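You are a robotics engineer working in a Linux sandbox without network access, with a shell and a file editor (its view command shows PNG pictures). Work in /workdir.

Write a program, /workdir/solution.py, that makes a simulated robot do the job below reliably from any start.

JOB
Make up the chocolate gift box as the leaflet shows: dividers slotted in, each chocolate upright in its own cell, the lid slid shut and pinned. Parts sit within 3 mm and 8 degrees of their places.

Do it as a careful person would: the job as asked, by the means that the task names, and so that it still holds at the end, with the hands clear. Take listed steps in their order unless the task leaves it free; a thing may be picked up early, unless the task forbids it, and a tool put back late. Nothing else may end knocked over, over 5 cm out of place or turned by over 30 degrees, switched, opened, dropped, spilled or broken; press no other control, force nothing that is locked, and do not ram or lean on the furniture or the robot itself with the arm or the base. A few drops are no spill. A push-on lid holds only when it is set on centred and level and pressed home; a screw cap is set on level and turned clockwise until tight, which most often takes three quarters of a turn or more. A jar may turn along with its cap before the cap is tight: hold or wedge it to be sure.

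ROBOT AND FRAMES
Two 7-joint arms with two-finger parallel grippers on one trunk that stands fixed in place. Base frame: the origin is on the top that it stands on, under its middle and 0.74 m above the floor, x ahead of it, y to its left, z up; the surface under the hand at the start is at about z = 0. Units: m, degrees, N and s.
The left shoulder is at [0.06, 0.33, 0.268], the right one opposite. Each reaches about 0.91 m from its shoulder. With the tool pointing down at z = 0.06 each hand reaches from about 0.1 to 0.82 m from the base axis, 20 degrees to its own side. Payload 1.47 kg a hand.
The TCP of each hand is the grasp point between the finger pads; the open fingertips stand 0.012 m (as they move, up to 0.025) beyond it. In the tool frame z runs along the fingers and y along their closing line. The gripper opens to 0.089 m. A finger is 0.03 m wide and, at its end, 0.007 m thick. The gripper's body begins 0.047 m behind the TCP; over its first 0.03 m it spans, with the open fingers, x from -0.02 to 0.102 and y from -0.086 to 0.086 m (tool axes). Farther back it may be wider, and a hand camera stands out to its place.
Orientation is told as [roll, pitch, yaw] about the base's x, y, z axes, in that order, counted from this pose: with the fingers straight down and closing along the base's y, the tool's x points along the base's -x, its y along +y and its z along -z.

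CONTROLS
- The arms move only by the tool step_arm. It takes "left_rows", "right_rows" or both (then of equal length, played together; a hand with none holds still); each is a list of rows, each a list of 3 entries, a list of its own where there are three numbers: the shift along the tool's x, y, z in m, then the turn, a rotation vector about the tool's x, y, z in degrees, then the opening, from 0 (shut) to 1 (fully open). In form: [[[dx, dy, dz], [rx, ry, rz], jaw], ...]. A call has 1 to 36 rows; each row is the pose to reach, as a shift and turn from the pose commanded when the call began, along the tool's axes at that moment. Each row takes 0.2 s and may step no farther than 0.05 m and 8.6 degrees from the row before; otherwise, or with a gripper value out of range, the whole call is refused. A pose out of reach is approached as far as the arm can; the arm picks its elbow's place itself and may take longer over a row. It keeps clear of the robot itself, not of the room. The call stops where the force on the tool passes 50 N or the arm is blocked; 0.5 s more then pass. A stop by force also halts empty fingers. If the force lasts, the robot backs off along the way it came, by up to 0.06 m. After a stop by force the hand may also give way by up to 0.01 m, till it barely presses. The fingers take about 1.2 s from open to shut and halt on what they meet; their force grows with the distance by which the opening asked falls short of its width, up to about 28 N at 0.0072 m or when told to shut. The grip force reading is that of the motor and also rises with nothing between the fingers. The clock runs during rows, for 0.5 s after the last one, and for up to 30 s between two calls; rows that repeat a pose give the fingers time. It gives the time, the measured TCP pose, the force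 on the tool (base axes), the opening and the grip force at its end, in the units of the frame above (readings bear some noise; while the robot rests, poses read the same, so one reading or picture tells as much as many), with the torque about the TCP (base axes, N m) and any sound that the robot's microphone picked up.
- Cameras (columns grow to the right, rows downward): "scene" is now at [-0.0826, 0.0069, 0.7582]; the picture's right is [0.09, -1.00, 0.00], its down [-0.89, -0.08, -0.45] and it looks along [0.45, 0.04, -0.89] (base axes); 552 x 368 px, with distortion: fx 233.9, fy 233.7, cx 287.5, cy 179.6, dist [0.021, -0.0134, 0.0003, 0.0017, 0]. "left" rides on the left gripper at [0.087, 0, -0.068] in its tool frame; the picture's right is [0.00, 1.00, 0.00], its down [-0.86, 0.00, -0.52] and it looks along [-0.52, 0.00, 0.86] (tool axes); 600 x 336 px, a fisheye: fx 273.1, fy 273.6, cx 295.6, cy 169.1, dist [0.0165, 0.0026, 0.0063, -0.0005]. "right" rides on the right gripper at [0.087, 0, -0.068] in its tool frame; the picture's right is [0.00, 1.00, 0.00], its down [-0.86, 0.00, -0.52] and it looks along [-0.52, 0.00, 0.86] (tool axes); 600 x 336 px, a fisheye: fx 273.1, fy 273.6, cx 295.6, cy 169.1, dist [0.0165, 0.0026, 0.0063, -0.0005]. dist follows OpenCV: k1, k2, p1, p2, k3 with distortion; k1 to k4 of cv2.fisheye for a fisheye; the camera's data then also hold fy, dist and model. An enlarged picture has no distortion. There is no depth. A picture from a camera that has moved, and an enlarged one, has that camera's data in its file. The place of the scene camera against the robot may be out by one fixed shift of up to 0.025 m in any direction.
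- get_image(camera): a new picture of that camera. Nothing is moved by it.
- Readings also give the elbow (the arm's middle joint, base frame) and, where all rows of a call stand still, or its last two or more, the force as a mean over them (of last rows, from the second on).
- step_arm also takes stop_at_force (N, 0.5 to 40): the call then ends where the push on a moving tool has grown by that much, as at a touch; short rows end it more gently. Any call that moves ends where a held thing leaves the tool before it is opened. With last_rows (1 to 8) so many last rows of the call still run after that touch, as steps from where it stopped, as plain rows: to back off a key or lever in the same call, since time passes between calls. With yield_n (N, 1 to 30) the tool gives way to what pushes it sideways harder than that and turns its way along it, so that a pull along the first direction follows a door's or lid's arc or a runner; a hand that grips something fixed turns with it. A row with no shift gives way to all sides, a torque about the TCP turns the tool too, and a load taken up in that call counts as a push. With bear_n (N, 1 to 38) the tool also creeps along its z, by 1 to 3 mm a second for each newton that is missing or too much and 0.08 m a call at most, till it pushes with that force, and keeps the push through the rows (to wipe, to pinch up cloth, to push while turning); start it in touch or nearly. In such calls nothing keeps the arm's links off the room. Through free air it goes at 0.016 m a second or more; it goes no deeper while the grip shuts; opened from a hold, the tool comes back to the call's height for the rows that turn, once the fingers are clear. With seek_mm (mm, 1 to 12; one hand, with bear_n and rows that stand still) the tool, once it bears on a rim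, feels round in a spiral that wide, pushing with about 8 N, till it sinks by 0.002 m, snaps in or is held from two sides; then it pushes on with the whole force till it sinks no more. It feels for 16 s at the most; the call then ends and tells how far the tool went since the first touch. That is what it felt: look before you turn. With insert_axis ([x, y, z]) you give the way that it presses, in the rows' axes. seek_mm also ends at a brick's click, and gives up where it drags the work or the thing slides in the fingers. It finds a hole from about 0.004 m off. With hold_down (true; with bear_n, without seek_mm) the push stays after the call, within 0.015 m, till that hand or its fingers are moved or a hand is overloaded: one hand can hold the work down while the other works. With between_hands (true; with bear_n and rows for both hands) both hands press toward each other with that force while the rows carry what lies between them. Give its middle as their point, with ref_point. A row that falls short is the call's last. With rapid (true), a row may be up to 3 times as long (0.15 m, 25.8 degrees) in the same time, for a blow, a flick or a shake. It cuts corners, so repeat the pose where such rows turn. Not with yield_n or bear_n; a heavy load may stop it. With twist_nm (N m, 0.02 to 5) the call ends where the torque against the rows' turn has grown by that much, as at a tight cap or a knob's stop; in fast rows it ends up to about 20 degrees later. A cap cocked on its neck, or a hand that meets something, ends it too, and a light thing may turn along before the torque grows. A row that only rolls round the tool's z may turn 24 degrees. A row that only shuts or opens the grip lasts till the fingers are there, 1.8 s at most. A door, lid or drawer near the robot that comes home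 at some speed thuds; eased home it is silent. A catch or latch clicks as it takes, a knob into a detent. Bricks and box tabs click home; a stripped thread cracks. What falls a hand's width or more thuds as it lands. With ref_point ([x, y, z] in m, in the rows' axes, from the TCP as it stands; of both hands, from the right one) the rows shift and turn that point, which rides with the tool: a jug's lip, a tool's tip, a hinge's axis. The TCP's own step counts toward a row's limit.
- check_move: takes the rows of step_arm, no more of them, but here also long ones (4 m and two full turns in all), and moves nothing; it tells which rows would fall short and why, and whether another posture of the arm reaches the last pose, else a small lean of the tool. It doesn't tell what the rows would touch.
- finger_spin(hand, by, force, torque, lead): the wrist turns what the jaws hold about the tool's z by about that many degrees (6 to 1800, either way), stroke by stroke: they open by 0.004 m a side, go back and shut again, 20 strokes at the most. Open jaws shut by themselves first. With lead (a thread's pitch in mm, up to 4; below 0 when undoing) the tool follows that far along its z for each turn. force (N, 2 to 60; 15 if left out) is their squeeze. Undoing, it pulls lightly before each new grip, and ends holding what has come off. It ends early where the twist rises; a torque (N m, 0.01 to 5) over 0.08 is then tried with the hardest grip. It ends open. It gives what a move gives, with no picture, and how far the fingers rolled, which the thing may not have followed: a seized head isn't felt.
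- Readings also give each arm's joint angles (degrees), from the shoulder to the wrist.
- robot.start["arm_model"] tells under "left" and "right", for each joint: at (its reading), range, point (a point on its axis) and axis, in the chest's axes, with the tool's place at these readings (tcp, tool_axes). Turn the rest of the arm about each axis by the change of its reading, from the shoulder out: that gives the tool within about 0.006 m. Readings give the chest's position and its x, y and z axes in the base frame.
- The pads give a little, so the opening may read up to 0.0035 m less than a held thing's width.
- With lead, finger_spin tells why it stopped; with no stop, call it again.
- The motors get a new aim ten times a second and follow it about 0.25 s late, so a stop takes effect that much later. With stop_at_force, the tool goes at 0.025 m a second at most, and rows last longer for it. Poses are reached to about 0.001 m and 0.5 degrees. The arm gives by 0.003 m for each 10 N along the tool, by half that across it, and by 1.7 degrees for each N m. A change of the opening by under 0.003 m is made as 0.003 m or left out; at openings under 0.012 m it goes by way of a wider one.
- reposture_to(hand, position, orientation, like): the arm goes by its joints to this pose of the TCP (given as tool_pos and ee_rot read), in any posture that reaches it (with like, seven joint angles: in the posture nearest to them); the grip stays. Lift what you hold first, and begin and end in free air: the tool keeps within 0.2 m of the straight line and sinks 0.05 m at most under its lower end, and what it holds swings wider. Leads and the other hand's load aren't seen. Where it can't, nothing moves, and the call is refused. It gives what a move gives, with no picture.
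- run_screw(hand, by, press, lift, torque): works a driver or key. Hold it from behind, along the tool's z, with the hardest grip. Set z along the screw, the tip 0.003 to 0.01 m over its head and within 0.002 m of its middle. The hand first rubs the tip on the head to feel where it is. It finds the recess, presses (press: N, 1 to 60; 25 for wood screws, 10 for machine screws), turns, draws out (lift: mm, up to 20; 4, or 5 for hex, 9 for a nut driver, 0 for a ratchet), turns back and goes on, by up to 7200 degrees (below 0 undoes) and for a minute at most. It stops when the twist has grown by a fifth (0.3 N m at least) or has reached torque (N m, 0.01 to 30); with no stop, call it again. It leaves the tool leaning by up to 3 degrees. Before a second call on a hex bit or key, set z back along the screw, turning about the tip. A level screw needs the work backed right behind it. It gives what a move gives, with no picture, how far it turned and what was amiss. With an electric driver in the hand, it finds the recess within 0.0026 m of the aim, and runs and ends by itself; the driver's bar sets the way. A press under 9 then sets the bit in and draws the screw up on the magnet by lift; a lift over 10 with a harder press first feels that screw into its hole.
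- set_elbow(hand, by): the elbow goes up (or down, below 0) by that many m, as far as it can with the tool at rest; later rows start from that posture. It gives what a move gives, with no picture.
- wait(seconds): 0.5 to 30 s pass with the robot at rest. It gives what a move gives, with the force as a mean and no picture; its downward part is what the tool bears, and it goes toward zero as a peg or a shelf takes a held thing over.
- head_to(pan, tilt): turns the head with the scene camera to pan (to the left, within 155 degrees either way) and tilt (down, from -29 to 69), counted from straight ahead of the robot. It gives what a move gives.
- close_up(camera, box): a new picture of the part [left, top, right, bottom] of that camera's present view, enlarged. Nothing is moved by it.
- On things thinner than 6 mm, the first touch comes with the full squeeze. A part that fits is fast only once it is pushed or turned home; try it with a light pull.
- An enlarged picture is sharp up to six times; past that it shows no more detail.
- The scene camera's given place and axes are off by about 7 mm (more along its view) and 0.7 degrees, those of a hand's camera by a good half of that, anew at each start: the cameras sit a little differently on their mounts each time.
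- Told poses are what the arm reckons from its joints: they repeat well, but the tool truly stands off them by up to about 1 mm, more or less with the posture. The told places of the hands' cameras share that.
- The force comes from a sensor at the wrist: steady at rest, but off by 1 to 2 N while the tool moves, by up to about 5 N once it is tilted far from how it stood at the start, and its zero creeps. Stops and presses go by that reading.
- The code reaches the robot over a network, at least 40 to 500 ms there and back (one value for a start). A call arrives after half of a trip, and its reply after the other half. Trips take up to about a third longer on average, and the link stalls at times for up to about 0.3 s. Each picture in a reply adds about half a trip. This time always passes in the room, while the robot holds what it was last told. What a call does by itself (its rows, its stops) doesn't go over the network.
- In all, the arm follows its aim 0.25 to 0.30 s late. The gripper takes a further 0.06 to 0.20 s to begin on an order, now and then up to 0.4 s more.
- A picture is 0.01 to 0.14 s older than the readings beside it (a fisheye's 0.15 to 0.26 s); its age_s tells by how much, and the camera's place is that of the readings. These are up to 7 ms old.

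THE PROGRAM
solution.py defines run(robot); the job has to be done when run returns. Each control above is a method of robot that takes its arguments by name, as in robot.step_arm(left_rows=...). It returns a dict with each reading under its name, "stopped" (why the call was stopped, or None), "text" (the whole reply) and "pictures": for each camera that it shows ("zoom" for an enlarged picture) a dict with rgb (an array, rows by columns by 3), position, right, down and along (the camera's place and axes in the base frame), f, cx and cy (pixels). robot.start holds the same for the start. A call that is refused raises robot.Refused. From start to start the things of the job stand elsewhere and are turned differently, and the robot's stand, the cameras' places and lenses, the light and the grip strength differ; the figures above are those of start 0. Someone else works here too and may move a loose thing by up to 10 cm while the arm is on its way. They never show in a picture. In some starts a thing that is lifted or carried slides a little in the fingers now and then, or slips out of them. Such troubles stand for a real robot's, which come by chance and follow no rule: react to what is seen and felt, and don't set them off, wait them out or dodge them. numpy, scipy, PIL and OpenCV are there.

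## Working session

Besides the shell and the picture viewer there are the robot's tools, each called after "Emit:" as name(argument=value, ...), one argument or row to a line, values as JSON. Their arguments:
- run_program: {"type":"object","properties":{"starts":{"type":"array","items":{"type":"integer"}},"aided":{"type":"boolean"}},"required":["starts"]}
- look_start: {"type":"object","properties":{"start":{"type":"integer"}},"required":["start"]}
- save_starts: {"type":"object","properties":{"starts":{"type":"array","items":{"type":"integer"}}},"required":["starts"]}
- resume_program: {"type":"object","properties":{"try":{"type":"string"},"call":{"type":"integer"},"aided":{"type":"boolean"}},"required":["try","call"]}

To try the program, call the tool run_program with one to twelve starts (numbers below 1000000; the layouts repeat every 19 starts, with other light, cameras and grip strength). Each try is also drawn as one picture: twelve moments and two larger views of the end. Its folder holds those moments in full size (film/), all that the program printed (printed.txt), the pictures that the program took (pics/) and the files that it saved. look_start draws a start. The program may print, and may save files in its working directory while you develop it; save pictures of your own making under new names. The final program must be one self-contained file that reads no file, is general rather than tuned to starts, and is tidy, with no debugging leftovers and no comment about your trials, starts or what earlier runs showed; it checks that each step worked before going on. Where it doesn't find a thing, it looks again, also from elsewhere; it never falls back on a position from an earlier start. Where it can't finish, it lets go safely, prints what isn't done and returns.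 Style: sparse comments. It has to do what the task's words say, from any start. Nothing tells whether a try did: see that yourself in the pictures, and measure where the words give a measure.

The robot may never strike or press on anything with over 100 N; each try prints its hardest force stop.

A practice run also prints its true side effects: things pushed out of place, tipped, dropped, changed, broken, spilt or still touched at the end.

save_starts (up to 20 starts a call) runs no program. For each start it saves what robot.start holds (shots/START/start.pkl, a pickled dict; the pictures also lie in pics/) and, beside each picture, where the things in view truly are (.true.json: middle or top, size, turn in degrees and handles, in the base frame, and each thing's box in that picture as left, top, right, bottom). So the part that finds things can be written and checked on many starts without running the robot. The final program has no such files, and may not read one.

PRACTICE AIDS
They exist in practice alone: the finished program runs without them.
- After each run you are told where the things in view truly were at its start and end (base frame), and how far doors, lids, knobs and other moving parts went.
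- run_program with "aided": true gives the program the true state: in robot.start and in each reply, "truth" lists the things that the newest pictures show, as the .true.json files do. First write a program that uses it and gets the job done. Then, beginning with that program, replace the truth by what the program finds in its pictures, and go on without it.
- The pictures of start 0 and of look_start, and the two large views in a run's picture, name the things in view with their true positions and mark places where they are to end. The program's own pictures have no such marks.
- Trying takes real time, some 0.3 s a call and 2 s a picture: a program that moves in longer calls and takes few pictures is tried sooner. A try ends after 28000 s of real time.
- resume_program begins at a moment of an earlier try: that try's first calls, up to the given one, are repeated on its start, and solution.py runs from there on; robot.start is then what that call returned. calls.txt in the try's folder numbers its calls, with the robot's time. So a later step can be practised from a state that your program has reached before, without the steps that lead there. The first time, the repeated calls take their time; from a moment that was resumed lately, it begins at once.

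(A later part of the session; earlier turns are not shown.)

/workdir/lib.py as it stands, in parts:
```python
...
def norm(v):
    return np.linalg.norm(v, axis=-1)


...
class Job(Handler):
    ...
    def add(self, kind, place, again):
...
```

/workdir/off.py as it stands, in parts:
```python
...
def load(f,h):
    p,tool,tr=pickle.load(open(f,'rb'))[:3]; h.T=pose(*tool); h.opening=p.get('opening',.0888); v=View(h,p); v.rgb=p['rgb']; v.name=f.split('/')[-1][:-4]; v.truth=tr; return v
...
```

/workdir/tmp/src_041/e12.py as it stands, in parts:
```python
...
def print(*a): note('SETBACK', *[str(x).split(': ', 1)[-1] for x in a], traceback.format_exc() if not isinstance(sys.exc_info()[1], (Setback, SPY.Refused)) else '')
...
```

Emit:
run_program(
  starts=[252,253,254,255,256,257,258,259,260,261,262,263],
)

```text
start 252: the program ran to its end; ended at 1303 s after 720 calls; force stops 0; side effects: none; picture: runs/041_start252/film.png
truly, at the start (base frame, m): wooden chocolate box middle [0.283, -0.075, 0.023], turned -85.0 degrees; long divider middle [0.364, -0.492, 0.019], turned -65.0 degrees; long divider middle [0.402, -0.475, 0.019], turned -65.0 degrees; short divider middle [0.44, -0.457, 0.019], turned -65.0 degrees; short divider middle [0.478, -0.439, 0.019], turned -65.0 degrees; moss chocolate middle [0.399, 0.242, 0.013], turned -108.0 degrees; toadstool chocolate middle [0.41, 0.18, 0.014], turned -115.0 degrees; stump chocolate middle [0.187, 0.19, 0.012], turned -107.0 degrees; snowdrop chocolate middle [0.403, 0.018, 0.011], turned 48.0 degrees; acorn chocolate middle [0.157, -0.028, 0.015], turned 146.0 degrees; moss chocolate middle [0.355, 0.191, 0.025], turned -36.0 degrees; toadstool chocolate middle [0.347, 0.364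, 0.014], turned -169.0 degrees; stump chocolate middle [0.407, -0.172, 0.012], turned 124.0 degrees; snowdrop chocolate middle [0.151, -0.186, 0.014], turned -172.0 degrees; sliding lid middle [0.295, -0.26, 0.009], turned -93.0 degrees; toadstool lock pin middle [0.117, 0.223, 0.006], turned -79.0 degrees
truly, at the end (base frame, m): wooden chocolate box middle [0.282, -0.074, 0.023], turned -84.0 degrees; long divider middle [0.305, -0.072, 0.015], turned -84.0 degrees; long divider middle [0.26, -0.077, 0.015], turned -84.0 degrees; short divider middle [0.285, -0.097, 0.015], turned 6.0 degrees; short divider middle [0.28, -0.051, 0.015], turned 6.0 degrees; moss chocolate middle [0.288, -0.121, 0.018], turned 147.0 degrees; toadstool chocolate middle [0.239, -0.079, 0.019], turned -114.0 degrees; stump chocolate middle [0.244, -0.125, 0.017], turned -30.0 degrees; snowdrop chocolate middle [0.33, -0.117, 0.019], turned 96.0 degrees; acorn chocolate middle [0.283, -0.075, 0.02], turned -159.0 degrees; moss chocolate middle [0.235, -0.033, 0.018], turned -50.0 degrees; toadstool chocolate middle [0.322, -0.023, 0.019], turned 61.0 degrees; stump chocolate middle [0.327, -0.07, 0.017], turned 149.0 degrees; snowdrop chocolate middle [0.278, -0.028, 0.019], turned -33.0 degrees; sliding lid middle [0.283, -0.076, 0.046], turned -84.0 degrees; toadstool lock pin middle [0.29, -0.148, 0.051], turned -124.0 degrees
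The gift box is made up.

start 253: the program ran to its end; ended at 1309 s after 732 calls; force stops 0; side effects: none; picture: runs/041_start253/film.png
truly, at the start (base frame, m): wooden chocolate box middle [0.365, -0.025, 0.023], turned -94.0 degrees; long divider middle [0.188, -0.44, 0.019], turned -62.0 degrees; long divider middle [0.225, -0.42, 0.019], turned -62.0 degrees; short divider middle [0.262, -0.4, 0.019], turned -62.0 degrees; short divider middle [0.299, -0.38, 0.019], turned -62.0 degrees; moss chocolate middle [0.404, 0.331, 0.013], turned 59.0 degrees; toadstool chocolate middle [0.245, 0.22, 0.014], turned 90.0 degrees; stump chocolate middle [0.235, 0.029, 0.012], turned 116.0 degrees; snowdrop chocolate middle [0.361, 0.235, 0.026], turned -6.0 degrees; acorn chocolate middle [0.308, 0.242, 0.027], turned 119.0 degrees; moss chocolate middle [0.245, 0.102, 0.013], turned 1.0 degrees; toadstool chocolate middle [0.461, 0.1, 0.014], turned -174.0 degrees; stump chocolate middle [0.38, 0.409, 0.012], turned 33.0 degrees; snowdrop chocolate middle [0.473, 0.266, 0.014], turned 150.0 degrees; sliding lid middle [0.243, -0.205, 0.009], turned -89.0 degrees; toadstool lock pin middle [0.302, 0.387, 0.006], turned 107.0 degrees
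truly, at the end (base frame, m): wooden chocolate box middle [0.366, -0.027, 0.023], turned -93.0 degrees; long divider middle [0.388, -0.028, 0.015], turned -93.0 degrees; long divider middle [0.344, -0.026, 0.015], turned -94.0 degrees; short divider middle [0.365, -0.05, 0.015], turned -4.0 degrees; short divider middle [0.367, -0.003, 0.015], turned -3.0 degrees; moss chocolate middle [0.326, 0.021, 0.018], turned 14.0 degrees; toadstool chocolate middle [0.412, 0.017, 0.019], turned 128.0 degrees; stump chocolate middle [0.32, -0.072, 0.017], turned -147.0 degrees; snowdrop chocolate middle [0.37, 0.019, 0.019], turned 37.0 degrees; acorn chocolate middle [0.367, -0.027, 0.02], turned 173.0 degrees; moss chocolate middle [0.362, -0.073, 0.018], turned 72.0 degrees; toadstool chocolate middle [0.321, -0.024, 0.019], turned 168.0 degrees; stump chocolate middle [0.411, -0.03, 0.017], turned -66.0 degrees; snowdrop chocolate middle [0.406, -0.076, 0.019], turned -70.0 degrees; sliding lid middle [0.366, -0.029, 0.046], turned -93.0 degrees; toadstool lock pin middle [0.362, -0.101, 0.051], turned -71.0 degrees
Setback with the toadstool: the toadstool slipped out of the fingers.
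The gift box is made up.

start 254: the program ran to its end; ended at 1295 s after 737 calls; force stops 0; side effects: none; picture: runs/041_start254/film.png
truly, at the start (base frame, m): wooden chocolate box middle [0.368, -0.041, 0.023], turned -91.0 degrees; long divider middle [0.313, -0.453, 0.019], turned -79.0 degrees; long divider middle [0.354, -0.445, 0.019], turned -79.0 degrees; short divider middle [0.396, -0.437, 0.019], turned -79.0 degrees; short divider middle [0.437, -0.429, 0.019], turned -79.0 degrees; moss chocolate middle [0.24, 0.119, 0.013], turned 167.0 degrees; toadstool chocolate middle [0.463, 0.243, 0.014], turned -46.0 degrees; stump chocolate middle [0.199, 0.276, 0.012], turned 124.0 degrees; snowdrop chocolate middle [0.425, 0.292, 0.014], turned -7.0 degrees; acorn chocolate middle [0.218, 0.025, 0.015], turned 149.0 degrees; moss chocolate middle [0.445, 0.346, 0.013], turned -162.0 degrees; toadstool chocolate middle [0.384, 0.397, 0.014], turned 41.0 degrees; stump chocolate middle [0.253, 0.361, 0.012], turned -110.0 degrees; snowdrop chocolate middle [0.47, 0.075, 0.014], turned 155.0 degrees; sliding lid middle [0.394, -0.241, 0.009], turned -68.0 degrees; toadstool lock pin middle [0.357, 0.301, 0.006], turned 76.0 degrees
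truly, at the end (base frame, m): wooden chocolate box middle [0.368, -0.041, 0.023], turned -91.0 degrees; long divider middle [0.39, -0.042, 0.015], turned -91.0 degrees; long divider middle [0.346, -0.041, 0.015], turned 89.0 degrees; short divider middle [0.368, -0.065, 0.015], turned -1.0 degrees; short divider middle [0.368, -0.018, 0.015], turned -1.0 degrees; moss chocolate middle [0.367, -0.088, 0.018], turned 95.0 degrees; toadstool chocolate middle [0.325, -0.041, 0.019], turned -45.0 degrees; stump chocolate middle [0.325, -0.087, 0.017], turned 63.0 degrees; snowdrop chocolate middle [0.411, -0.089, 0.019], turned 70.0 degrees; acorn chocolate middle [0.368, -0.042, 0.02], turned -148.0 degrees; moss chocolate middle [0.326, 0.005, 0.018], turned 151.0 degrees; toadstool chocolate middle [0.412, 0.005, 0.019], turned -110.0 degrees; stump chocolate middle [0.412, -0.042, 0.017], turned 55.0 degrees; snowdrop chocolate middle [0.369, 0.005, 0.019], turned 134.0 degrees; sliding lid middle [0.368, -0.043, 0.046], turned -91.0 degrees; toadstool lock pin middle [0.366, -0.115, 0.051], turned -109.0 degrees
Setback with the stump: the fingers missed the stump.
The gift box is made up.

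start 255: the program ran to its end; ended at 1512 s after 733 calls; force stops 0; side effects: none; picture: runs/041_start255/film.png
truly, at the start (base frame, m): wooden chocolate box middle [0.373, -0.045, 0.023], turned -90.0 degrees; long divider middle [0.186, -0.418, 0.019], turned -76.0 degrees; long divider middle [0.226, -0.408, 0.019], turned -76.0 degrees; short divider middle [0.267, -0.398, 0.019], turned -76.0 degrees; short divider middle [0.308, -0.387, 0.019], turned -76.0 degrees; moss chocolate middle [0.309, 0.131, 0.025], turned -132.0 degrees; toadstool chocolate middle [0.476, 0.168, 0.014], turned 121.0 degrees; stump chocolate middle [0.357, 0.402, 0.012], turned -97.0 degrees; snowdrop chocolate middle [0.474, 0.083, 0.014], turned -68.0 degrees; acorn chocolate middle [0.205, -0.063, 0.015], turned -93.0 degrees; moss chocolate middle [0.322, 0.219, 0.025], turned 179.0 degrees; toadstool chocolate middle [0.279, 0.35, 0.014], turned -63.0 degrees; stump chocolate middle [0.468, 0.296, 0.012], turned -15.0 degrees; snowdrop chocolate middle [0.238, 0.25, 0.014], turned -20.0 degrees; sliding lid middle [0.335, -0.225, 0.009], turned -90.0 degrees; toadstool lock pin middle [0.4, 0.374, 0.03], turned -16.0 degrees
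truly, at the end (base frame, m): wooden chocolate box middle [0.373, -0.045, 0.023], turned -90.0 degrees; long divider middle [0.395, -0.045, 0.015], turned -90.0 degrees; long divider middle [0.351, -0.046, 0.015], turned -90.0 degrees; short divider middle [0.373, -0.069, 0.015], turned 0.0 degrees; short divider middle [0.373, -0.022, 0.015], turned 0.0 degrees; moss chocolate middle [0.329, 0.002, 0.018], turned -138.0 degrees; toadstool chocolate middle [0.33, -0.046, 0.019], turned 98.0 degrees; stump chocolate middle [0.417, -0.046, 0.017], turned -61.0 degrees; snowdrop chocolate middle [0.416, -0.091, 0.019], turned 109.0 degrees; acorn chocolate middle [0.373, -0.046, 0.02], turned -162.0 degrees; moss chocolate middle [0.373, -0.092, 0.018], turned -155.0 degrees; toadstool chocolate middle [0.416, 0.001, 0.019], turned -118.0 degrees; stump chocolate middle [0.33, -0.092, 0.017], turned 36.0 degrees; snowdrop chocolate middle [0.372, 0.001, 0.019], turned -100.0 degrees; sliding lid middle [0.372, -0.047, 0.046], turned -90.0 degrees; toadstool lock pin middle [0.373, -0.119, 0.051], turned -72.0 degrees
Setback with the stump: the fingers missed the stump.
The gift box is made up.

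start 256: the program ran to its end; ended at 1415 s after 753 calls; force stops 0; side effects: none; picture: runs/041_start256/film.png
truly, at the start (base frame, m): wooden chocolate box middle [0.348, -0.026, 0.023], turned -90.0 degrees; long divider middle [0.336, -0.401, 0.019], turned -116.0 degrees; long divider middle [0.374, -0.42, 0.019], turned -116.0 degrees; short divider middle [0.412, -0.438, 0.019], turned -116.0 degrees; short divider middle [0.45, -0.456, 0.019], turned -116.0 degrees; moss chocolate middle [0.455, 0.181, 0.015], turned 31.0 degrees; toadstool chocolate middle [0.324, 0.421, 0.014], turned -104.0 degrees; stump chocolate middle [0.237, -0.075, 0.012], turned -138.0 degrees; snowdrop chocolate middle [0.461, -0.064, 0.014], turned 101.0 degrees; acorn chocolate middle [0.214, 0.278, 0.015], turned -27.0 degrees; moss chocolate middle [0.331, 0.094, 0.025], turned 115.0 degrees; toadstool chocolate middle [0.412, 0.344, 0.014], turned -83.0 degrees; stump chocolate middle [0.461, -0.137, 0.012], turned -59.0 degrees; snowdrop chocolate middle [0.204, -0.011, 0.014], turned 75.0 degrees; sliding lid middle [0.298, -0.222, 0.009], turned 24.0 degrees; toadstool lock pin middle [0.163, 0.231, 0.006], turned -173.0 degrees
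truly, at the end (base frame, m): wooden chocolate box middle [0.348, -0.026, 0.023], turned -90.0 degrees; long divider middle [0.371, -0.026, 0.015], turned -90.0 degrees; long divider middle [0.326, -0.026, 0.015], turned -90.0 degrees; short divider middle [0.348, -0.049, 0.015], turned 0.0 degrees; short divider middle [0.348, -0.002, 0.015], turned 0.0 degrees; moss chocolate middle [0.35, -0.072, 0.018], turned 117.0 degrees; toadstool chocolate middle [0.393, 0.02, 0.019], turned 104.0 degrees; stump chocolate middle [0.304, -0.072, 0.017], turned -90.0 degrees; snowdrop chocolate middle [0.348, 0.021, 0.019], turned 155.0 degrees; acorn chocolate middle [0.349, -0.026, 0.02], turned -140.0 degrees; moss chocolate middle [0.305, 0.022, 0.018], turned -67.0 degrees; toadstool chocolate middle [0.303, -0.027, 0.019], turned 171.0 degrees; stump chocolate middle [0.392, -0.026, 0.017], turned -99.0 degrees; snowdrop chocolate middle [0.391, -0.072, 0.019], turned 144.0 degrees; sliding lid middle [0.348, -0.028, 0.046], turned -90.0 degrees; toadstool lock pin middle [0.348, -0.1, 0.051], turned -128.0 degrees
The gift box is made up.

start 257: the program ran to its end; ended at 1131 s after 699 calls; force stops 0; side effects: none; picture: runs/041_start257/film.png
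truly, at the start (base frame, m): wooden chocolate box middle [0.348, -0.026, 0.023], turned -90.0 degrees; long divider middle [0.343, -0.468, 0.019], turned -61.0 degrees; long divider middle [0.38, -0.448, 0.019], turned -61.0 degrees; short divider middle [0.416, -0.427, 0.019], turned -61.0 degrees; short divider middle [0.453, -0.407, 0.019], turned -61.0 degrees; moss chocolate middle [0.46, 0.122, 0.013], turned 139.0 degrees; toadstool chocolate middle [0.422, 0.327, 0.014], turned 118.0 degrees; stump chocolate middle [0.453, -0.025, 0.012], turned 4.0 degrees; snowdrop chocolate middle [0.488, 0.23, 0.014], turned -77.0 degrees; acorn chocolate middle [0.285, 0.383, 0.015], turned -127.0 degrees; moss chocolate middle [0.466, 0.027, 0.013], turned -29.0 degrees; toadstool chocolate middle [0.405, 0.068, 0.013], turned -175.0 degrees; stump chocolate middle [0.357, 0.267, 0.024], turned -54.0 degrees; snowdrop chocolate middle [0.221, 0.266, 0.014], turned -78.0 degrees; sliding lid middle [0.397, -0.244, 0.009], turned -87.0 degrees; toadstool lock pin middle [0.211, -0.033, 0.006], turned -145.0 degrees
truly, at the end (base frame, m): wooden chocolate box middle [0.349, -0.026, 0.023], turned -90.0 degrees; long divider middle [0.371, -0.026, 0.015], turned -90.0 degrees; long divider middle [0.327, -0.026, 0.015], turned -90.0 degrees; short divider middle [0.349, -0.049, 0.015], turned 0.0 degrees; short divider middle [0.349, -0.002, 0.015], turned 0.0 degrees; moss chocolate middle [0.349, -0.073, 0.018], turned 50.0 degrees; toadstool chocolate middle [0.392, 0.02, 0.019], turned -18.0 degrees; stump chocolate middle [0.306, -0.072, 0.017], turned 18.0 degrees; snowdrop chocolate middle [0.349, 0.021, 0.019], turned 177.0 degrees; acorn chocolate middle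 [0.348, -0.026, 0.02], turned 95.0 degrees; moss chocolate middle [0.306, 0.021, 0.018], turned -108.0 degrees; toadstool chocolate middle [0.306, -0.026, 0.019], turned -9.0 degrees; stump chocolate middle [0.394, -0.025, 0.017], turned -8.0 degrees; snowdrop chocolate middle [0.393, -0.073, 0.019], turned -34.0 degrees; sliding lid middle [0.35, -0.028, 0.046], turned -90.0 degrees; toadstool lock pin middle [0.349, -0.1, 0.051], turned -110.0 degrees
The gift box is made up.

start 258: the program ran to its end; ended at 1282 s after 772 calls; force stops 0; side effects: none; picture: runs/041_start258/film.png
truly, at the start (base frame, m): wooden chocolate box middle [0.278, -0.129, 0.023], turned -98.0 degrees; long divider middle [0.143, -0.546, 0.019], turned -68.0 degrees; long divider middle [0.182, -0.53, 0.019], turned -68.0 degrees; short divider middle [0.221, -0.514, 0.019], turned -68.0 degrees; short divider middle [0.259, -0.498, 0.019], turned -68.0 degrees; moss chocolate middle [0.238, 0.313, 0.013], turned 18.0 degrees; toadstool chocolate middle [0.348, 0.054, 0.014], turned 21.0 degrees; stump chocolate middle [0.271, 0.132, 0.024], turned 100.0 degrees; snowdrop chocolate middle [0.126, 0.178, 0.014], turned 135.0 degrees; acorn chocolate middle [0.101, -0.092, 0.015], turned -31.0 degrees; moss chocolate middle [0.141, -0.174, 0.013], turned -169.0 degrees; toadstool chocolate middle [0.318, -0.033, 0.013], turned -4.0 degrees; stump chocolate middle [0.363, 0.198, 0.012], turned -167.0 degrees; snowdrop chocolate middle [0.191, 0.15, 0.026], turned 27.0 degrees; sliding lid middle [0.242, -0.328, 0.009], turned -97.0 degrees; toadstool lock pin middle [0.324, 0.358, 0.006], turned -151.0 degrees
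truly, at the end (base frame, m): wooden chocolate box middle [0.279, -0.131, 0.023], turned -98.0 degrees; long divider middle [0.301, -0.134, 0.015], turned 82.0 degrees; long divider middle [0.257, -0.128, 0.015], turned -98.0 degrees; short divider middle [0.276, -0.154, 0.015], turned 172.0 degrees; short divider middle [0.282, -0.108, 0.015], turned -8.0 degrees; moss chocolate middle [0.272, -0.177, 0.018], turned -76.0 degrees; toadstool chocolate middle [0.328, -0.091, 0.019], turned -119.0 degrees; stump chocolate middle [0.321, -0.137, 0.017], turned 38.0 degrees; snowdrop chocolate middle [0.286, -0.085, 0.019], turned 10.0 degrees; acorn chocolate middle [0.279, -0.131, 0.02], turned -134.0 degrees; moss chocolate middle [0.243, -0.079, 0.018], turned 10.0 degrees; toadstool chocolate middle [0.235, -0.125, 0.019], turned 100.0 degrees; stump chocolate middle [0.23, -0.171, 0.017], turned -112.0 degrees; snowdrop chocolate middle [0.317, -0.183, 0.019], turned -74.0 degrees; sliding lid middle [0.279, -0.133, 0.046], turned -98.0 degrees; toadstool lock pin middle [0.269, -0.204, 0.051], turned -158.0 degrees
The gift box is made up.

start 259: the program ran to its end; ended at 1590 s after 902 calls; force stops 0; side effects: none; picture: runs/041_start259/film.png
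truly, at the start (base frame, m): wooden chocolate box middle [0.354, -0.027, 0.023], turned -88.0 degrees; long divider middle [0.186, -0.402, 0.019], turned -82.0 degrees; long divider middle [0.227, -0.396, 0.019], turned -82.0 degrees; short divider middle [0.269, -0.391, 0.019], turned -82.0 degrees; short divider middle [0.311, -0.385, 0.019], turned -82.0 degrees; moss chocolate middle [0.282, 0.355, 0.013], turned -87.0 degrees; toadstool chocolate middle [0.296, 0.187, 0.026], turned -1.0 degrees; stump chocolate middle [0.384, 0.103, 0.024], turned -118.0 degrees; snowdrop chocolate middle [0.478, -0.111, 0.014], turned -161.0 degrees; acorn chocolate middle [0.476, 0.266, 0.015], turned 175.0 degrees; moss chocolate middle [0.238, 0.001, 0.013], turned -61.0 degrees; toadstool chocolate middle [0.359, 0.268, 0.026], turned -96.0 degrees; stump chocolate middle [0.237, 0.198, 0.012], turned 105.0 degrees; snowdrop chocolate middle [0.458, 0.178, 0.014], turned 91.0 degrees; sliding lid middle [0.346, -0.209, 0.009], turned -93.0 degrees; toadstool lock pin middle [0.435, 0.343, 0.006], turned -38.0 degrees
truly, at the end (base frame, m): wooden chocolate box middle [0.355, -0.027, 0.023], turned -88.0 degrees; long divider middle [0.377, -0.027, 0.015], turned 92.0 degrees; long divider middle [0.333, -0.028, 0.015], turned -88.0 degrees; short divider middle [0.356, -0.05, 0.015], turned 2.0 degrees; short divider middle [0.355, -0.003, 0.015], turned 2.0 degrees; moss chocolate middle [0.356, -0.074, 0.018], turned 171.0 degrees; toadstool chocolate middle [0.396, 0.02, 0.019], turned 73.0 degrees; stump chocolate middle [0.312, -0.077, 0.017], turned 141.0 degrees; snowdrop chocolate middle [0.354, 0.019, 0.019], turned 161.0 degrees; acorn chocolate middle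 [0.355, -0.027, 0.02], turned 54.0 degrees; moss chocolate middle [0.31, 0.018, 0.018], turned 6.0 degrees; toadstool chocolate middle [0.312, -0.029, 0.019], turned -60.0 degrees; stump chocolate middle [0.398, -0.026, 0.017], turned 103.0 degrees; snowdrop chocolate middle [0.399, -0.074, 0.019], turned -153.0 degrees; sliding lid middle [0.355, -0.029, 0.046], turned -88.0 degrees; toadstool lock pin middle [0.357, -0.102, 0.051], turned -117.0 degrees
Setback with the long divider: the long divider slipped out of the fingers.
Setback with the long divider: neither hand can get at the long divider.
The gift box is made up.

start 260: the program ran to its end; ended at 1636 s after 928 calls; force stops 0; side effects: none; picture: runs/041_start260/film.png
truly, at the start (base frame, m): wooden chocolate box middle [0.301, -0.231, 0.023], turned -90.0 degrees; long divider middle [0.296, -0.599, 0.019], turned -101.0 degrees; long divider middle [0.337, -0.607, 0.019], turned -101.0 degrees; short divider middle [0.378, -0.615, 0.019], turned -101.0 degrees; short divider middle [0.419, -0.623, 0.019], turned -101.0 degrees; moss chocolate middle [0.214, 0.049, 0.025], turned 9.0 degrees; toadstool chocolate middle [0.35, 0.19, 0.014], turned 10.0 degrees; stump chocolate middle [0.418, -0.103, 0.012], turned -91.0 degrees; snowdrop chocolate middle [0.169, -0.311, 0.014], turned 77.0 degrees; acorn chocolate middle [0.144, -0.243, 0.015], turned -50.0 degrees; moss chocolate middle [0.417, 0.129, 0.013], turned -6.0 degrees; toadstool chocolate middle [0.209, 0.139, 0.014], turned -46.0 degrees; stump chocolate middle [0.418, 0.0, 0.012], turned -105.0 degrees; snowdrop chocolate middle [0.368, 0.036, 0.026], turned -171.0 degrees; sliding lid middle [0.317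, -0.422, 0.009], turned -99.0 degrees; toadstool lock pin middle [0.267, 0.195, 0.006], turned 49.0 degrees
truly, at the end (base frame, m): wooden chocolate box middle [0.299, -0.231, 0.023], turned -89.0 degrees; long divider middle [0.321, -0.231, 0.015], turned 91.0 degrees; long divider middle [0.277, -0.231, 0.015], turned -89.0 degrees; short divider middle [0.3, -0.254, 0.015], turned -179.0 degrees; short divider middle [0.299, -0.208, 0.015], turned 1.0 degrees; moss chocolate middle [0.256, -0.185, 0.018], turned 24.0 degrees; toadstool chocolate middle [0.257, -0.231, 0.019], turned -25.0 degrees; stump chocolate middle [0.256, -0.278, 0.017], turned -90.0 degrees; snowdrop chocolate middle [0.299, -0.185, 0.019], turned -171.0 degrees; acorn chocolate middle [0.3, -0.23, 0.02], turned -107.0 degrees; moss chocolate middle [0.3, -0.277, 0.018], turned 51.0 degrees; toadstool chocolate middle [0.343, -0.184, 0.019], turned 55.0 degrees; stump chocolate middle [0.342, -0.231, 0.017], turned -80.0 degrees; snowdrop chocolate middle [0.344, -0.277, 0.019], turned 0.0 degrees; sliding lid middle [0.3, -0.233, 0.046], turned -89.0 degrees; toadstool lock pin middle [0.3, -0.305, 0.051], turned 10.0 degrees
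Setback with the short divider: the short divider slipped out of the fingers.
The gift box is made up.

start 261: the program ran to its end; ended at 1245 s after 740 calls; force stops 0; side effects: none; picture: runs/041_start261/film.png
truly, at the start (base frame, m): wooden chocolate box middle [0.347, 0.057, 0.023], turned -91.0 degrees; long divider middle [0.325, -0.32, 0.019], turned -110.0 degrees; long divider middle [0.364, -0.334, 0.019], turned -110.0 degrees; short divider middle [0.404, -0.348, 0.019], turned -110.0 degrees; short divider middle [0.443, -0.362, 0.019], turned -110.0 degrees; moss chocolate middle [0.309, 0.425, 0.014], turned 93.0 degrees; toadstool chocolate middle [0.469, 0.052, 0.014], turned 30.0 degrees; stump chocolate middle [0.264, 0.403, 0.012], turned 1.0 degrees; snowdrop chocolate middle [0.474, 0.166, 0.014], turned 179.0 degrees; acorn chocolate middle [0.312, 0.212, 0.027], turned -135.0 degrees; moss chocolate middle [0.462, 0.249, 0.013], turned -86.0 degrees; toadstool chocolate middle [0.37, 0.507, 0.014], turned 141.0 degrees; stump chocolate middle [0.231, 0.1, 0.012], turned -175.0 degrees; snowdrop chocolate middle [0.229, 0.233, 0.011], turned 41.0 degrees; sliding lid middle [0.392, -0.13, 0.009], turned -78.0 degrees; toadstool lock pin middle [0.185, 0.39, 0.006], turned 16.0 degrees
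truly, at the end (base frame, m): wooden chocolate box middle [0.348, 0.059, 0.023], turned -91.0 degrees; long divider middle [0.37, 0.059, 0.015], turned -90.0 degrees; long divider middle [0.326, 0.059, 0.015], turned -91.0 degrees; short divider middle [0.348, 0.035, 0.015], turned -1.0 degrees; short divider middle [0.348, 0.082, 0.015], turned -1.0 degrees; moss chocolate middle [0.305, 0.105, 0.018], turned 136.0 degrees; toadstool chocolate middle [0.304, 0.059, 0.019], turned -9.0 degrees; stump chocolate middle [0.305, 0.013, 0.017], turned -44.0 degrees; snowdrop chocolate middle [0.35, 0.106, 0.019], turned -161.0 degrees; acorn chocolate middle [0.348, 0.059, 0.02], turned -101.0 degrees; moss chocolate middle [0.348, 0.013, 0.018], turned -9.0 degrees; toadstool chocolate middle [0.391, 0.104, 0.019], turned -23.0 degrees; stump chocolate middle [0.392, 0.058, 0.017], turned -118.0 degrees; snowdrop chocolate middle [0.391, 0.012, 0.019], turned -1.0 degrees; sliding lid middle [0.348, 0.057, 0.046], turned -91.0 degrees; toadstool lock pin middle [0.347, -0.015, 0.051], turned -150.0 degrees
The gift box is made up.

start 262: the program ran to its end; ended at 1366 s after 827 calls; force stops 0; side effects: none; picture: runs/041_start262/film.png
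truly, at the start (base frame, m): wooden chocolate box middle [0.344, -0.032, 0.023], turned -83.0 degrees; long divider middle [0.259, -0.417, 0.019], turned -93.0 degrees; long divider middle [0.301, -0.419, 0.019], turned -93.0 degrees; short divider middle [0.343, -0.421, 0.019], turned -93.0 degrees; short divider middle [0.385, -0.423, 0.019], turned -93.0 degrees; moss chocolate middle [0.36, 0.244, 0.025], turned -72.0 degrees; toadstool chocolate middle [0.398, 0.4, 0.014], turned 151.0 degrees; stump chocolate middle [0.2, 0.1, 0.012], turned 8.0 degrees; snowdrop chocolate middle [0.344, 0.409, 0.014], turned 40.0 degrees; acorn chocolate middle [0.225, -0.082, 0.015], turned 92.0 degrees; moss chocolate middle [0.203, 0.284, 0.013], turned 157.0 degrees; toadstool chocolate middle [0.473, 0.055, 0.014], turned 9.0 degrees; stump chocolate middle [0.416, 0.149, 0.017], turned 138.0 degrees; snowdrop chocolate middle [0.19, 0.028, 0.014], turned -157.0 degrees; sliding lid middle [0.392, -0.223, 0.009], turned -94.0 degrees; toadstool lock pin middle [0.554, 0.317, 0.006], turned -4.0 degrees
truly, at the end (base frame, m): wooden chocolate box middle [0.344, -0.03, 0.023], turned -83.0 degrees; long divider middle [0.366, -0.027, 0.015], turned -83.0 degrees; long divider middle [0.322, -0.033, 0.015], turned -83.0 degrees; short divider middle [0.347, -0.053, 0.015], turned 7.0 degrees; short divider middle [0.341, -0.007, 0.015], turned 7.0 degrees; moss chocolate middle [0.35, -0.077, 0.018], turned -105.0 degrees; toadstool chocolate middle [0.381, 0.021, 0.019], turned 10.0 degrees; stump chocolate middle [0.388, -0.024, 0.017], turned -11.0 degrees; snowdrop chocolate middle [0.338, 0.015, 0.019], turned -42.0 degrees; acorn chocolate middle [0.345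, -0.03, 0.02], turned 32.0 degrees; moss chocolate middle [0.296, 0.01, 0.018], turned 72.0 degrees; toadstool chocolate middle [0.301, -0.036, 0.019], turned 72.0 degrees; stump chocolate middle [0.307, -0.084, 0.017], turned 25.0 degrees; snowdrop chocolate middle [0.392, -0.07, 0.019], turned 61.0 degrees; sliding lid middle [0.344, -0.032, 0.046], turned -83.0 degrees; toadstool lock pin middle [0.353, -0.104, 0.051], turned -123.0 degrees
Setback with the stump: the stump is not where it should be.
The gift box is made up.

start 263: the program ran to its end; ended at 1871 s after 938 calls; force stops 0; side effects: none; picture: runs/041_start263/film.png
truly, at the start (base frame, m): wooden chocolate box middle [0.345, -0.033, 0.023], turned -87.0 degrees; long divider middle [0.242, -0.447, 0.019], turned -79.0 degrees; long divider middle [0.283, -0.439, 0.019], turned -79.0 degrees; short divider middle [0.324, -0.432, 0.019], turned -79.0 degrees; short divider middle [0.366, -0.424, 0.019], turned -79.0 degrees; moss chocolate middle [0.463, 0.121, 0.013], turned 37.0 degrees; toadstool chocolate middle [0.172, 0.201, 0.014], turned 157.0 degrees; stump chocolate middle [0.427, 0.316, 0.012], turned -62.0 degrees; snowdrop chocolate middle [0.255, 0.07, 0.011], turned 169.0 degrees; acorn chocolate middle [0.463, -0.11, 0.015], turned -71.0 degrees; moss chocolate middle [0.21, 0.03, 0.013], turned 119.0 degrees; toadstool chocolate middle [0.232, 0.308, 0.013], turned -123.0 degrees; stump chocolate middle [0.5, 0.259, 0.012], turned -68.0 degrees; snowdrop chocolate middle [0.392, 0.213, 0.011], turned 48.0 degrees; sliding lid middle [0.271, -0.234, 0.009], turned -89.0 degrees; toadstool lock pin middle [0.246, 0.347, 0.006], turned 42.0 degrees
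truly, at the end (base frame, m): wooden chocolate box middle [0.344, -0.031, 0.023], turned -87.0 degrees; long divider middle [0.366, -0.03, 0.015], turned -88.0 degrees; long divider middle [0.322, -0.032, 0.015], turned -87.0 degrees; short divider middle [0.345, -0.054, 0.015], turned 3.0 degrees; short divider middle [0.343, -0.007, 0.015], turned 2.0 degrees; moss chocolate middle [0.298, 0.014, 0.018], turned 75.0 degrees; toadstool chocolate middle [0.385, 0.017, 0.019], turned -51.0 degrees; stump chocolate middle [0.388, -0.03, 0.017], turned -90.0 degrees; snowdrop chocolate middle [0.341, 0.015, 0.019], turned -18.0 degrees; acorn chocolate middle [0.344, -0.031, 0.02], turned -83.0 degrees; moss chocolate middle [0.347, -0.078, 0.018], turned 97.0 degrees; toadstool chocolate middle [0.301, -0.032, 0.019], turned -151.0 degrees; stump chocolate middle [0.302, -0.08, 0.017], turned -15.0 degrees; snowdrop chocolate middle [0.389, -0.076, 0.019], turned 81.0 degrees; sliding lid middle [0.344, -0.033, 0.046], turned -87.0 degrees; toadstool lock pin middle [0.347, -0.105, 0.051], turned -48.0 degrees
Setback with the short divider: the short divider slipped out of the fingers.
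Setback with the snowdrop: the snowdrop slipped out of the fingers.
Setback with the acorn: the acorn is not where it should be.
The gift box is made up.
```

```bash
cd /workdir && cat > tmp/judge.py <<'EOF'
import sys,numpy as np
# per line: start | box x y yaw | 15 parts x y in the order of the reply
P={'L':[(0,22),(0,-22)],'S':[(23.5,0),(-23.5,0)],'m':[(47,0),(-47,-44)],'t':[(-47,44),(0,-44)],'s':[(0,44),(47,-44)],'n':[(47,44),(-47,0)],'a':[(0,0)],'D':[(2.2,0)],'P':[(74.3,0)]}
for l in open(sys.argv[1]):
    v=np.array(l.split(),float); a=np.radians(v[3]); R=np.array([[np.cos(a),np.sin(a)],[-np.sin(a),np.cos(a)]])
    q=(v[4:].reshape(15,2)-v[1:3])@R.T; e=[]; used=set()
    for k,p in zip('LLSSmtsnamtsnDP',q):
        d=np.linalg.norm(p-np.array(P[k]),axis=1); e.append(d.min()); used.add((k,d.argmin()))
    print(int(v[0]),'places filled',len(used),'dividers %.1f chocolates %.1f lid %.1f pin %.1f'%(max(e[:4]),max(e[4:13]),e[13],e[14]))
EOF
cat > tmp/end041.txt <<'EOF'
252 282 -74 -84 305 -72 260 -77 285 -97 280 -51 288 -121 239 -79 244 -125 330 -117 283 -75 235 -33 322 -23 327 -70 278 -28 283 -76 290 -148
253 366 -27 -93 388 -28 344 -26 365 -50 367 -3 326 21 412 17 320 -72 370 19 367 -27 362 -73 321 -24 411 -30 406 -76 366 -29 362 -101
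254 368 -41 -91 390 -42 346 -41 368 -65 368 -18 367 -88 325 -41 325 -87 411 -89 368 -42 326 5 412 5 412 -42 369 5 368 -43 366 -115
255 373 -45 -90 395 -45 351 -46 373 -69 373 -22 329 2 330 -46 417 -46 416 -91 373 -46 373 -92 416 1 330 -92 372 1 372 -47 373 -119
256 348 -26 -90 371 -26 326 -26 348 -49 348 -2 350 -72 393 20 304 -72 348 21 349 -26 305 22 303 -27 392 -26 391 -72 348 -28 348 -100
257 349 -26 -90 371 -26 327 -26 349 -49 349 -2 349 -73 392 20 306 -72 349 21 348 -26 306 21 306 -26 394 -25 393 -73 350 -28 349 -100
258 279 -131 -98 301 -134 257 -128 276 -154 282 -108 272 -177 328 -91 321 -137 286 -85 279 -131 243 -79 235 -125 230 -171 317 -183 279 -133 269 -204
259 355 -27 -88 377 -27 333 -28 356 -50 355 -3 356 -74 396 20 312 -77 354 19 355 -27 310 18 312 -29 398 -26 399 -74 355 -29 357 -102
260 299 -231 -89 321 -231 277 -231 300 -254 299 -208 256 -185 257 -231 256 -278 299 -185 300 -230 300 -277 343 -184 342 -231 344 -277 300 -233 300 -305
261 348 59 -91 370 59 326 59 348 35 348 82 305 105 304 59 305 13 350 106 348 59 348 13 391 104 392 58 391 12 348 57 347 -15
262 344 -30 -83 366 -27 322 -33 347 -53 341 -7 350 -77 381 21 388 -24 338 15 345 -30 296 10 301 -36 307 -84 392 -70 344 -32 353 -104
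263 344 -31 -87 366 -30 322 -32 345 -54 343 -7 298 14 385 17 388 -30 341 15 344 -31 347 -78 301 -32 302 -80 389 -76 344 -33 347 -105
EOF
python3 tmp/judge.py tmp/end041.txt; ls runs/041_start252/film | tail -4
cat > tmp/ends.py <<'EOF'
import cv2,glob,sys,numpy as np
ims=[]
for r in sorted(glob.glob(f'runs/{sys.argv[1]}_*')):
    im=cv2.imread(r+'/film.png')[400:600,960:1280]; cv2.putText(im,r[-3:],(270,195),0,.5,(0,255,255),1); ims.append(im)
cv2.imwrite('tmp/o.png',np.vstack([np.hstack(ims[i:i+4]) for i in range(0,12,4)]))
EOF
python3 tmp/ends.py 041
```

```text
252 places filled 15 dividers 1.2 chocolates 2.0 lid 0.8 pin 0.3
253 places filled 15 dividers 0.6 chocolates 1.9 lid 0.2 pin 0.2
254 places filled 15 dividers 0.6 chocolates 2.1 lid 0.2 pin 0.8
255 places filled 15 dividers 1.0 chocolates 1.4 lid 1.0 pin 0.3
256 places filled 15 dividers 1.0 chocolates 2.2 lid 0.2 pin 0.3
257 places filled 15 dividers 0.5 chocolates 1.4 lid 1.0 pin 0.3
258 places filled 15 dividers 0.4 chocolates 1.6 lid 0.4 pin 0.7
259 places filled 15 dividers 1.0 chocolates 2.2 lid 0.2 pin 1.0
260 places filled 15 dividers 0.8 chocolates 2.1 lid 1.0 pin 0.4
261 places filled 15 dividers 0.6 chocolates 2.2 lid 0.2 pin 0.4
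262 places filled 15 dividers 0.4 chocolates 2.2 lid 0.3 pin 0.3
263 places filled 15 dividers 0.6 chocolates 1.6 lid 0.2 pin 0.9
08_797s.png
09_981s.png
10_1147s.png
11_1303s.png
```

View /workdir/tmp/o.png

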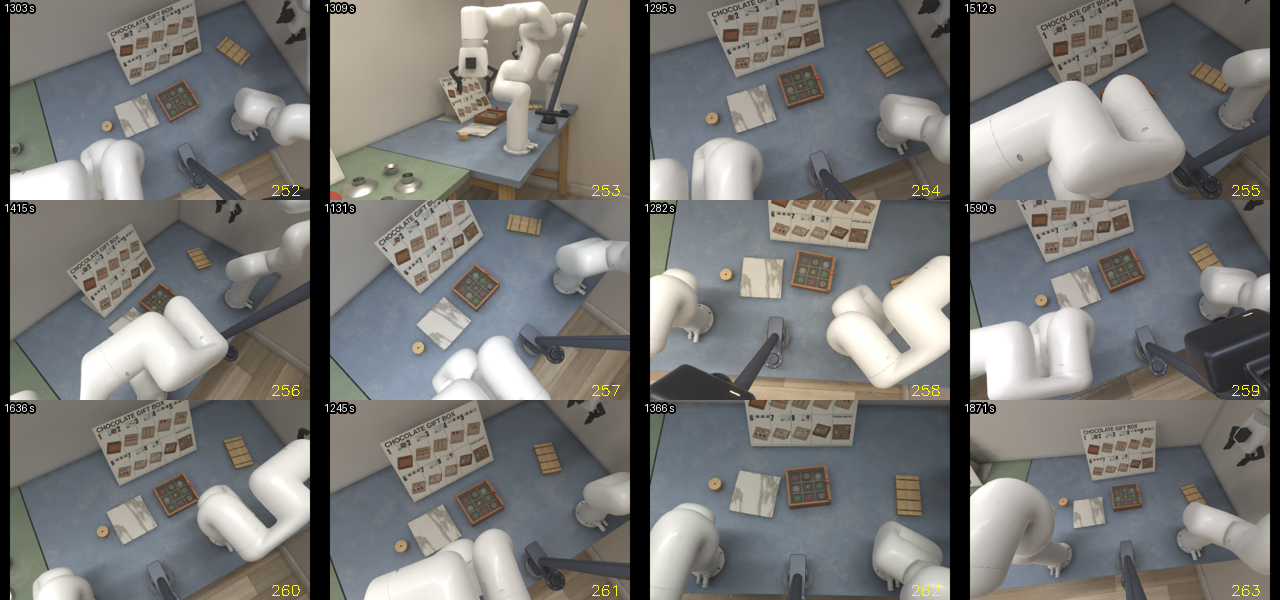

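```bash
cd /workdir && tail -2 runs/041_start255/calls.txt | cut -c1-260; tail -2 runs/041_start256/calls.txt | cut -c1-260; ls runs/041_start255/pics | tail -3; ls runs/041_start255/pics | wc -l
cat > tmp/x.py <<'EOF'
import pickle,glob
for r in sorted(glob.glob('runs/040_*')):
    tr=pickle.load(open(sorted(glob.glob(r+'/v*.pkl'))[-1],'rb'))['truth']; print(r[-3:],len(tr),max(t['tilt'] for t in tr),end=' | ')
EOF
python3 tmp/x.py
cat > tmp/close.py <<'EOF'
import cv2,glob,sys,numpy as np
ims=[]
for r in sorted(glob.glob(f'runs/{sys.argv[1]}_*')):
    f=sorted(glob.glob(r+'/pics/*.png'),key=lambda f:int(f.split('/')[-1].split('_')[0]))[-1]
    im=cv2.resize(cv2.imread(f),(440,250),interpolation=cv2.INTER_AREA); cv2.putText(im,r[-3:],(5,20),0,.6,(0,255,255),2); ims.append(im)
cv2.imwrite('tmp/o.png',np.vstack([np.hstack(ims[i:i+3]) for i in range(0,12,3)]))
EOF
python3 tmp/close.py 041
```

```text
732 1509.3 s reposture_to
733 1511.8 s reposture_to
752 1412.1 s reposture_to
753 1414.4 s reposture_to
788_zoom.png
791_zoom.json
791_zoom.png
338
240 16 0 | 241 16 0 | 242 16 0 | 243 16 0 | 244 16 0 | 245 16 0 | 246 16 0 | 247 16 0 | 248 16 0 | 249 16 0 | 250 16 0 | 251 16 0 | 
```

View /workdir/tmp/o.png

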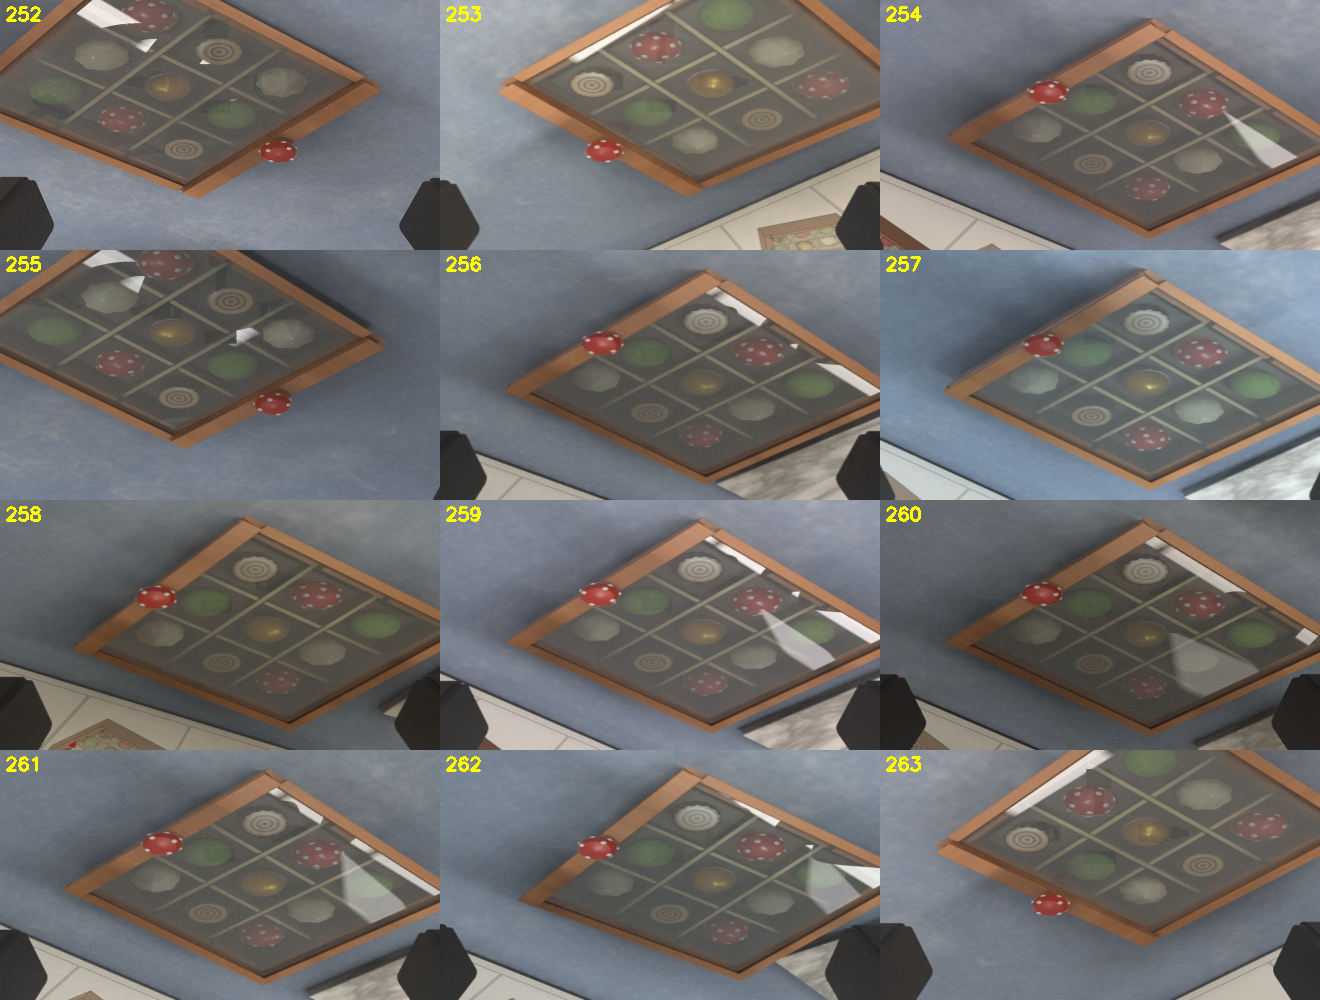

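```bash
cd /workdir && cmp solution.py tmp/final_041.py && echo same
```

```text
same
```

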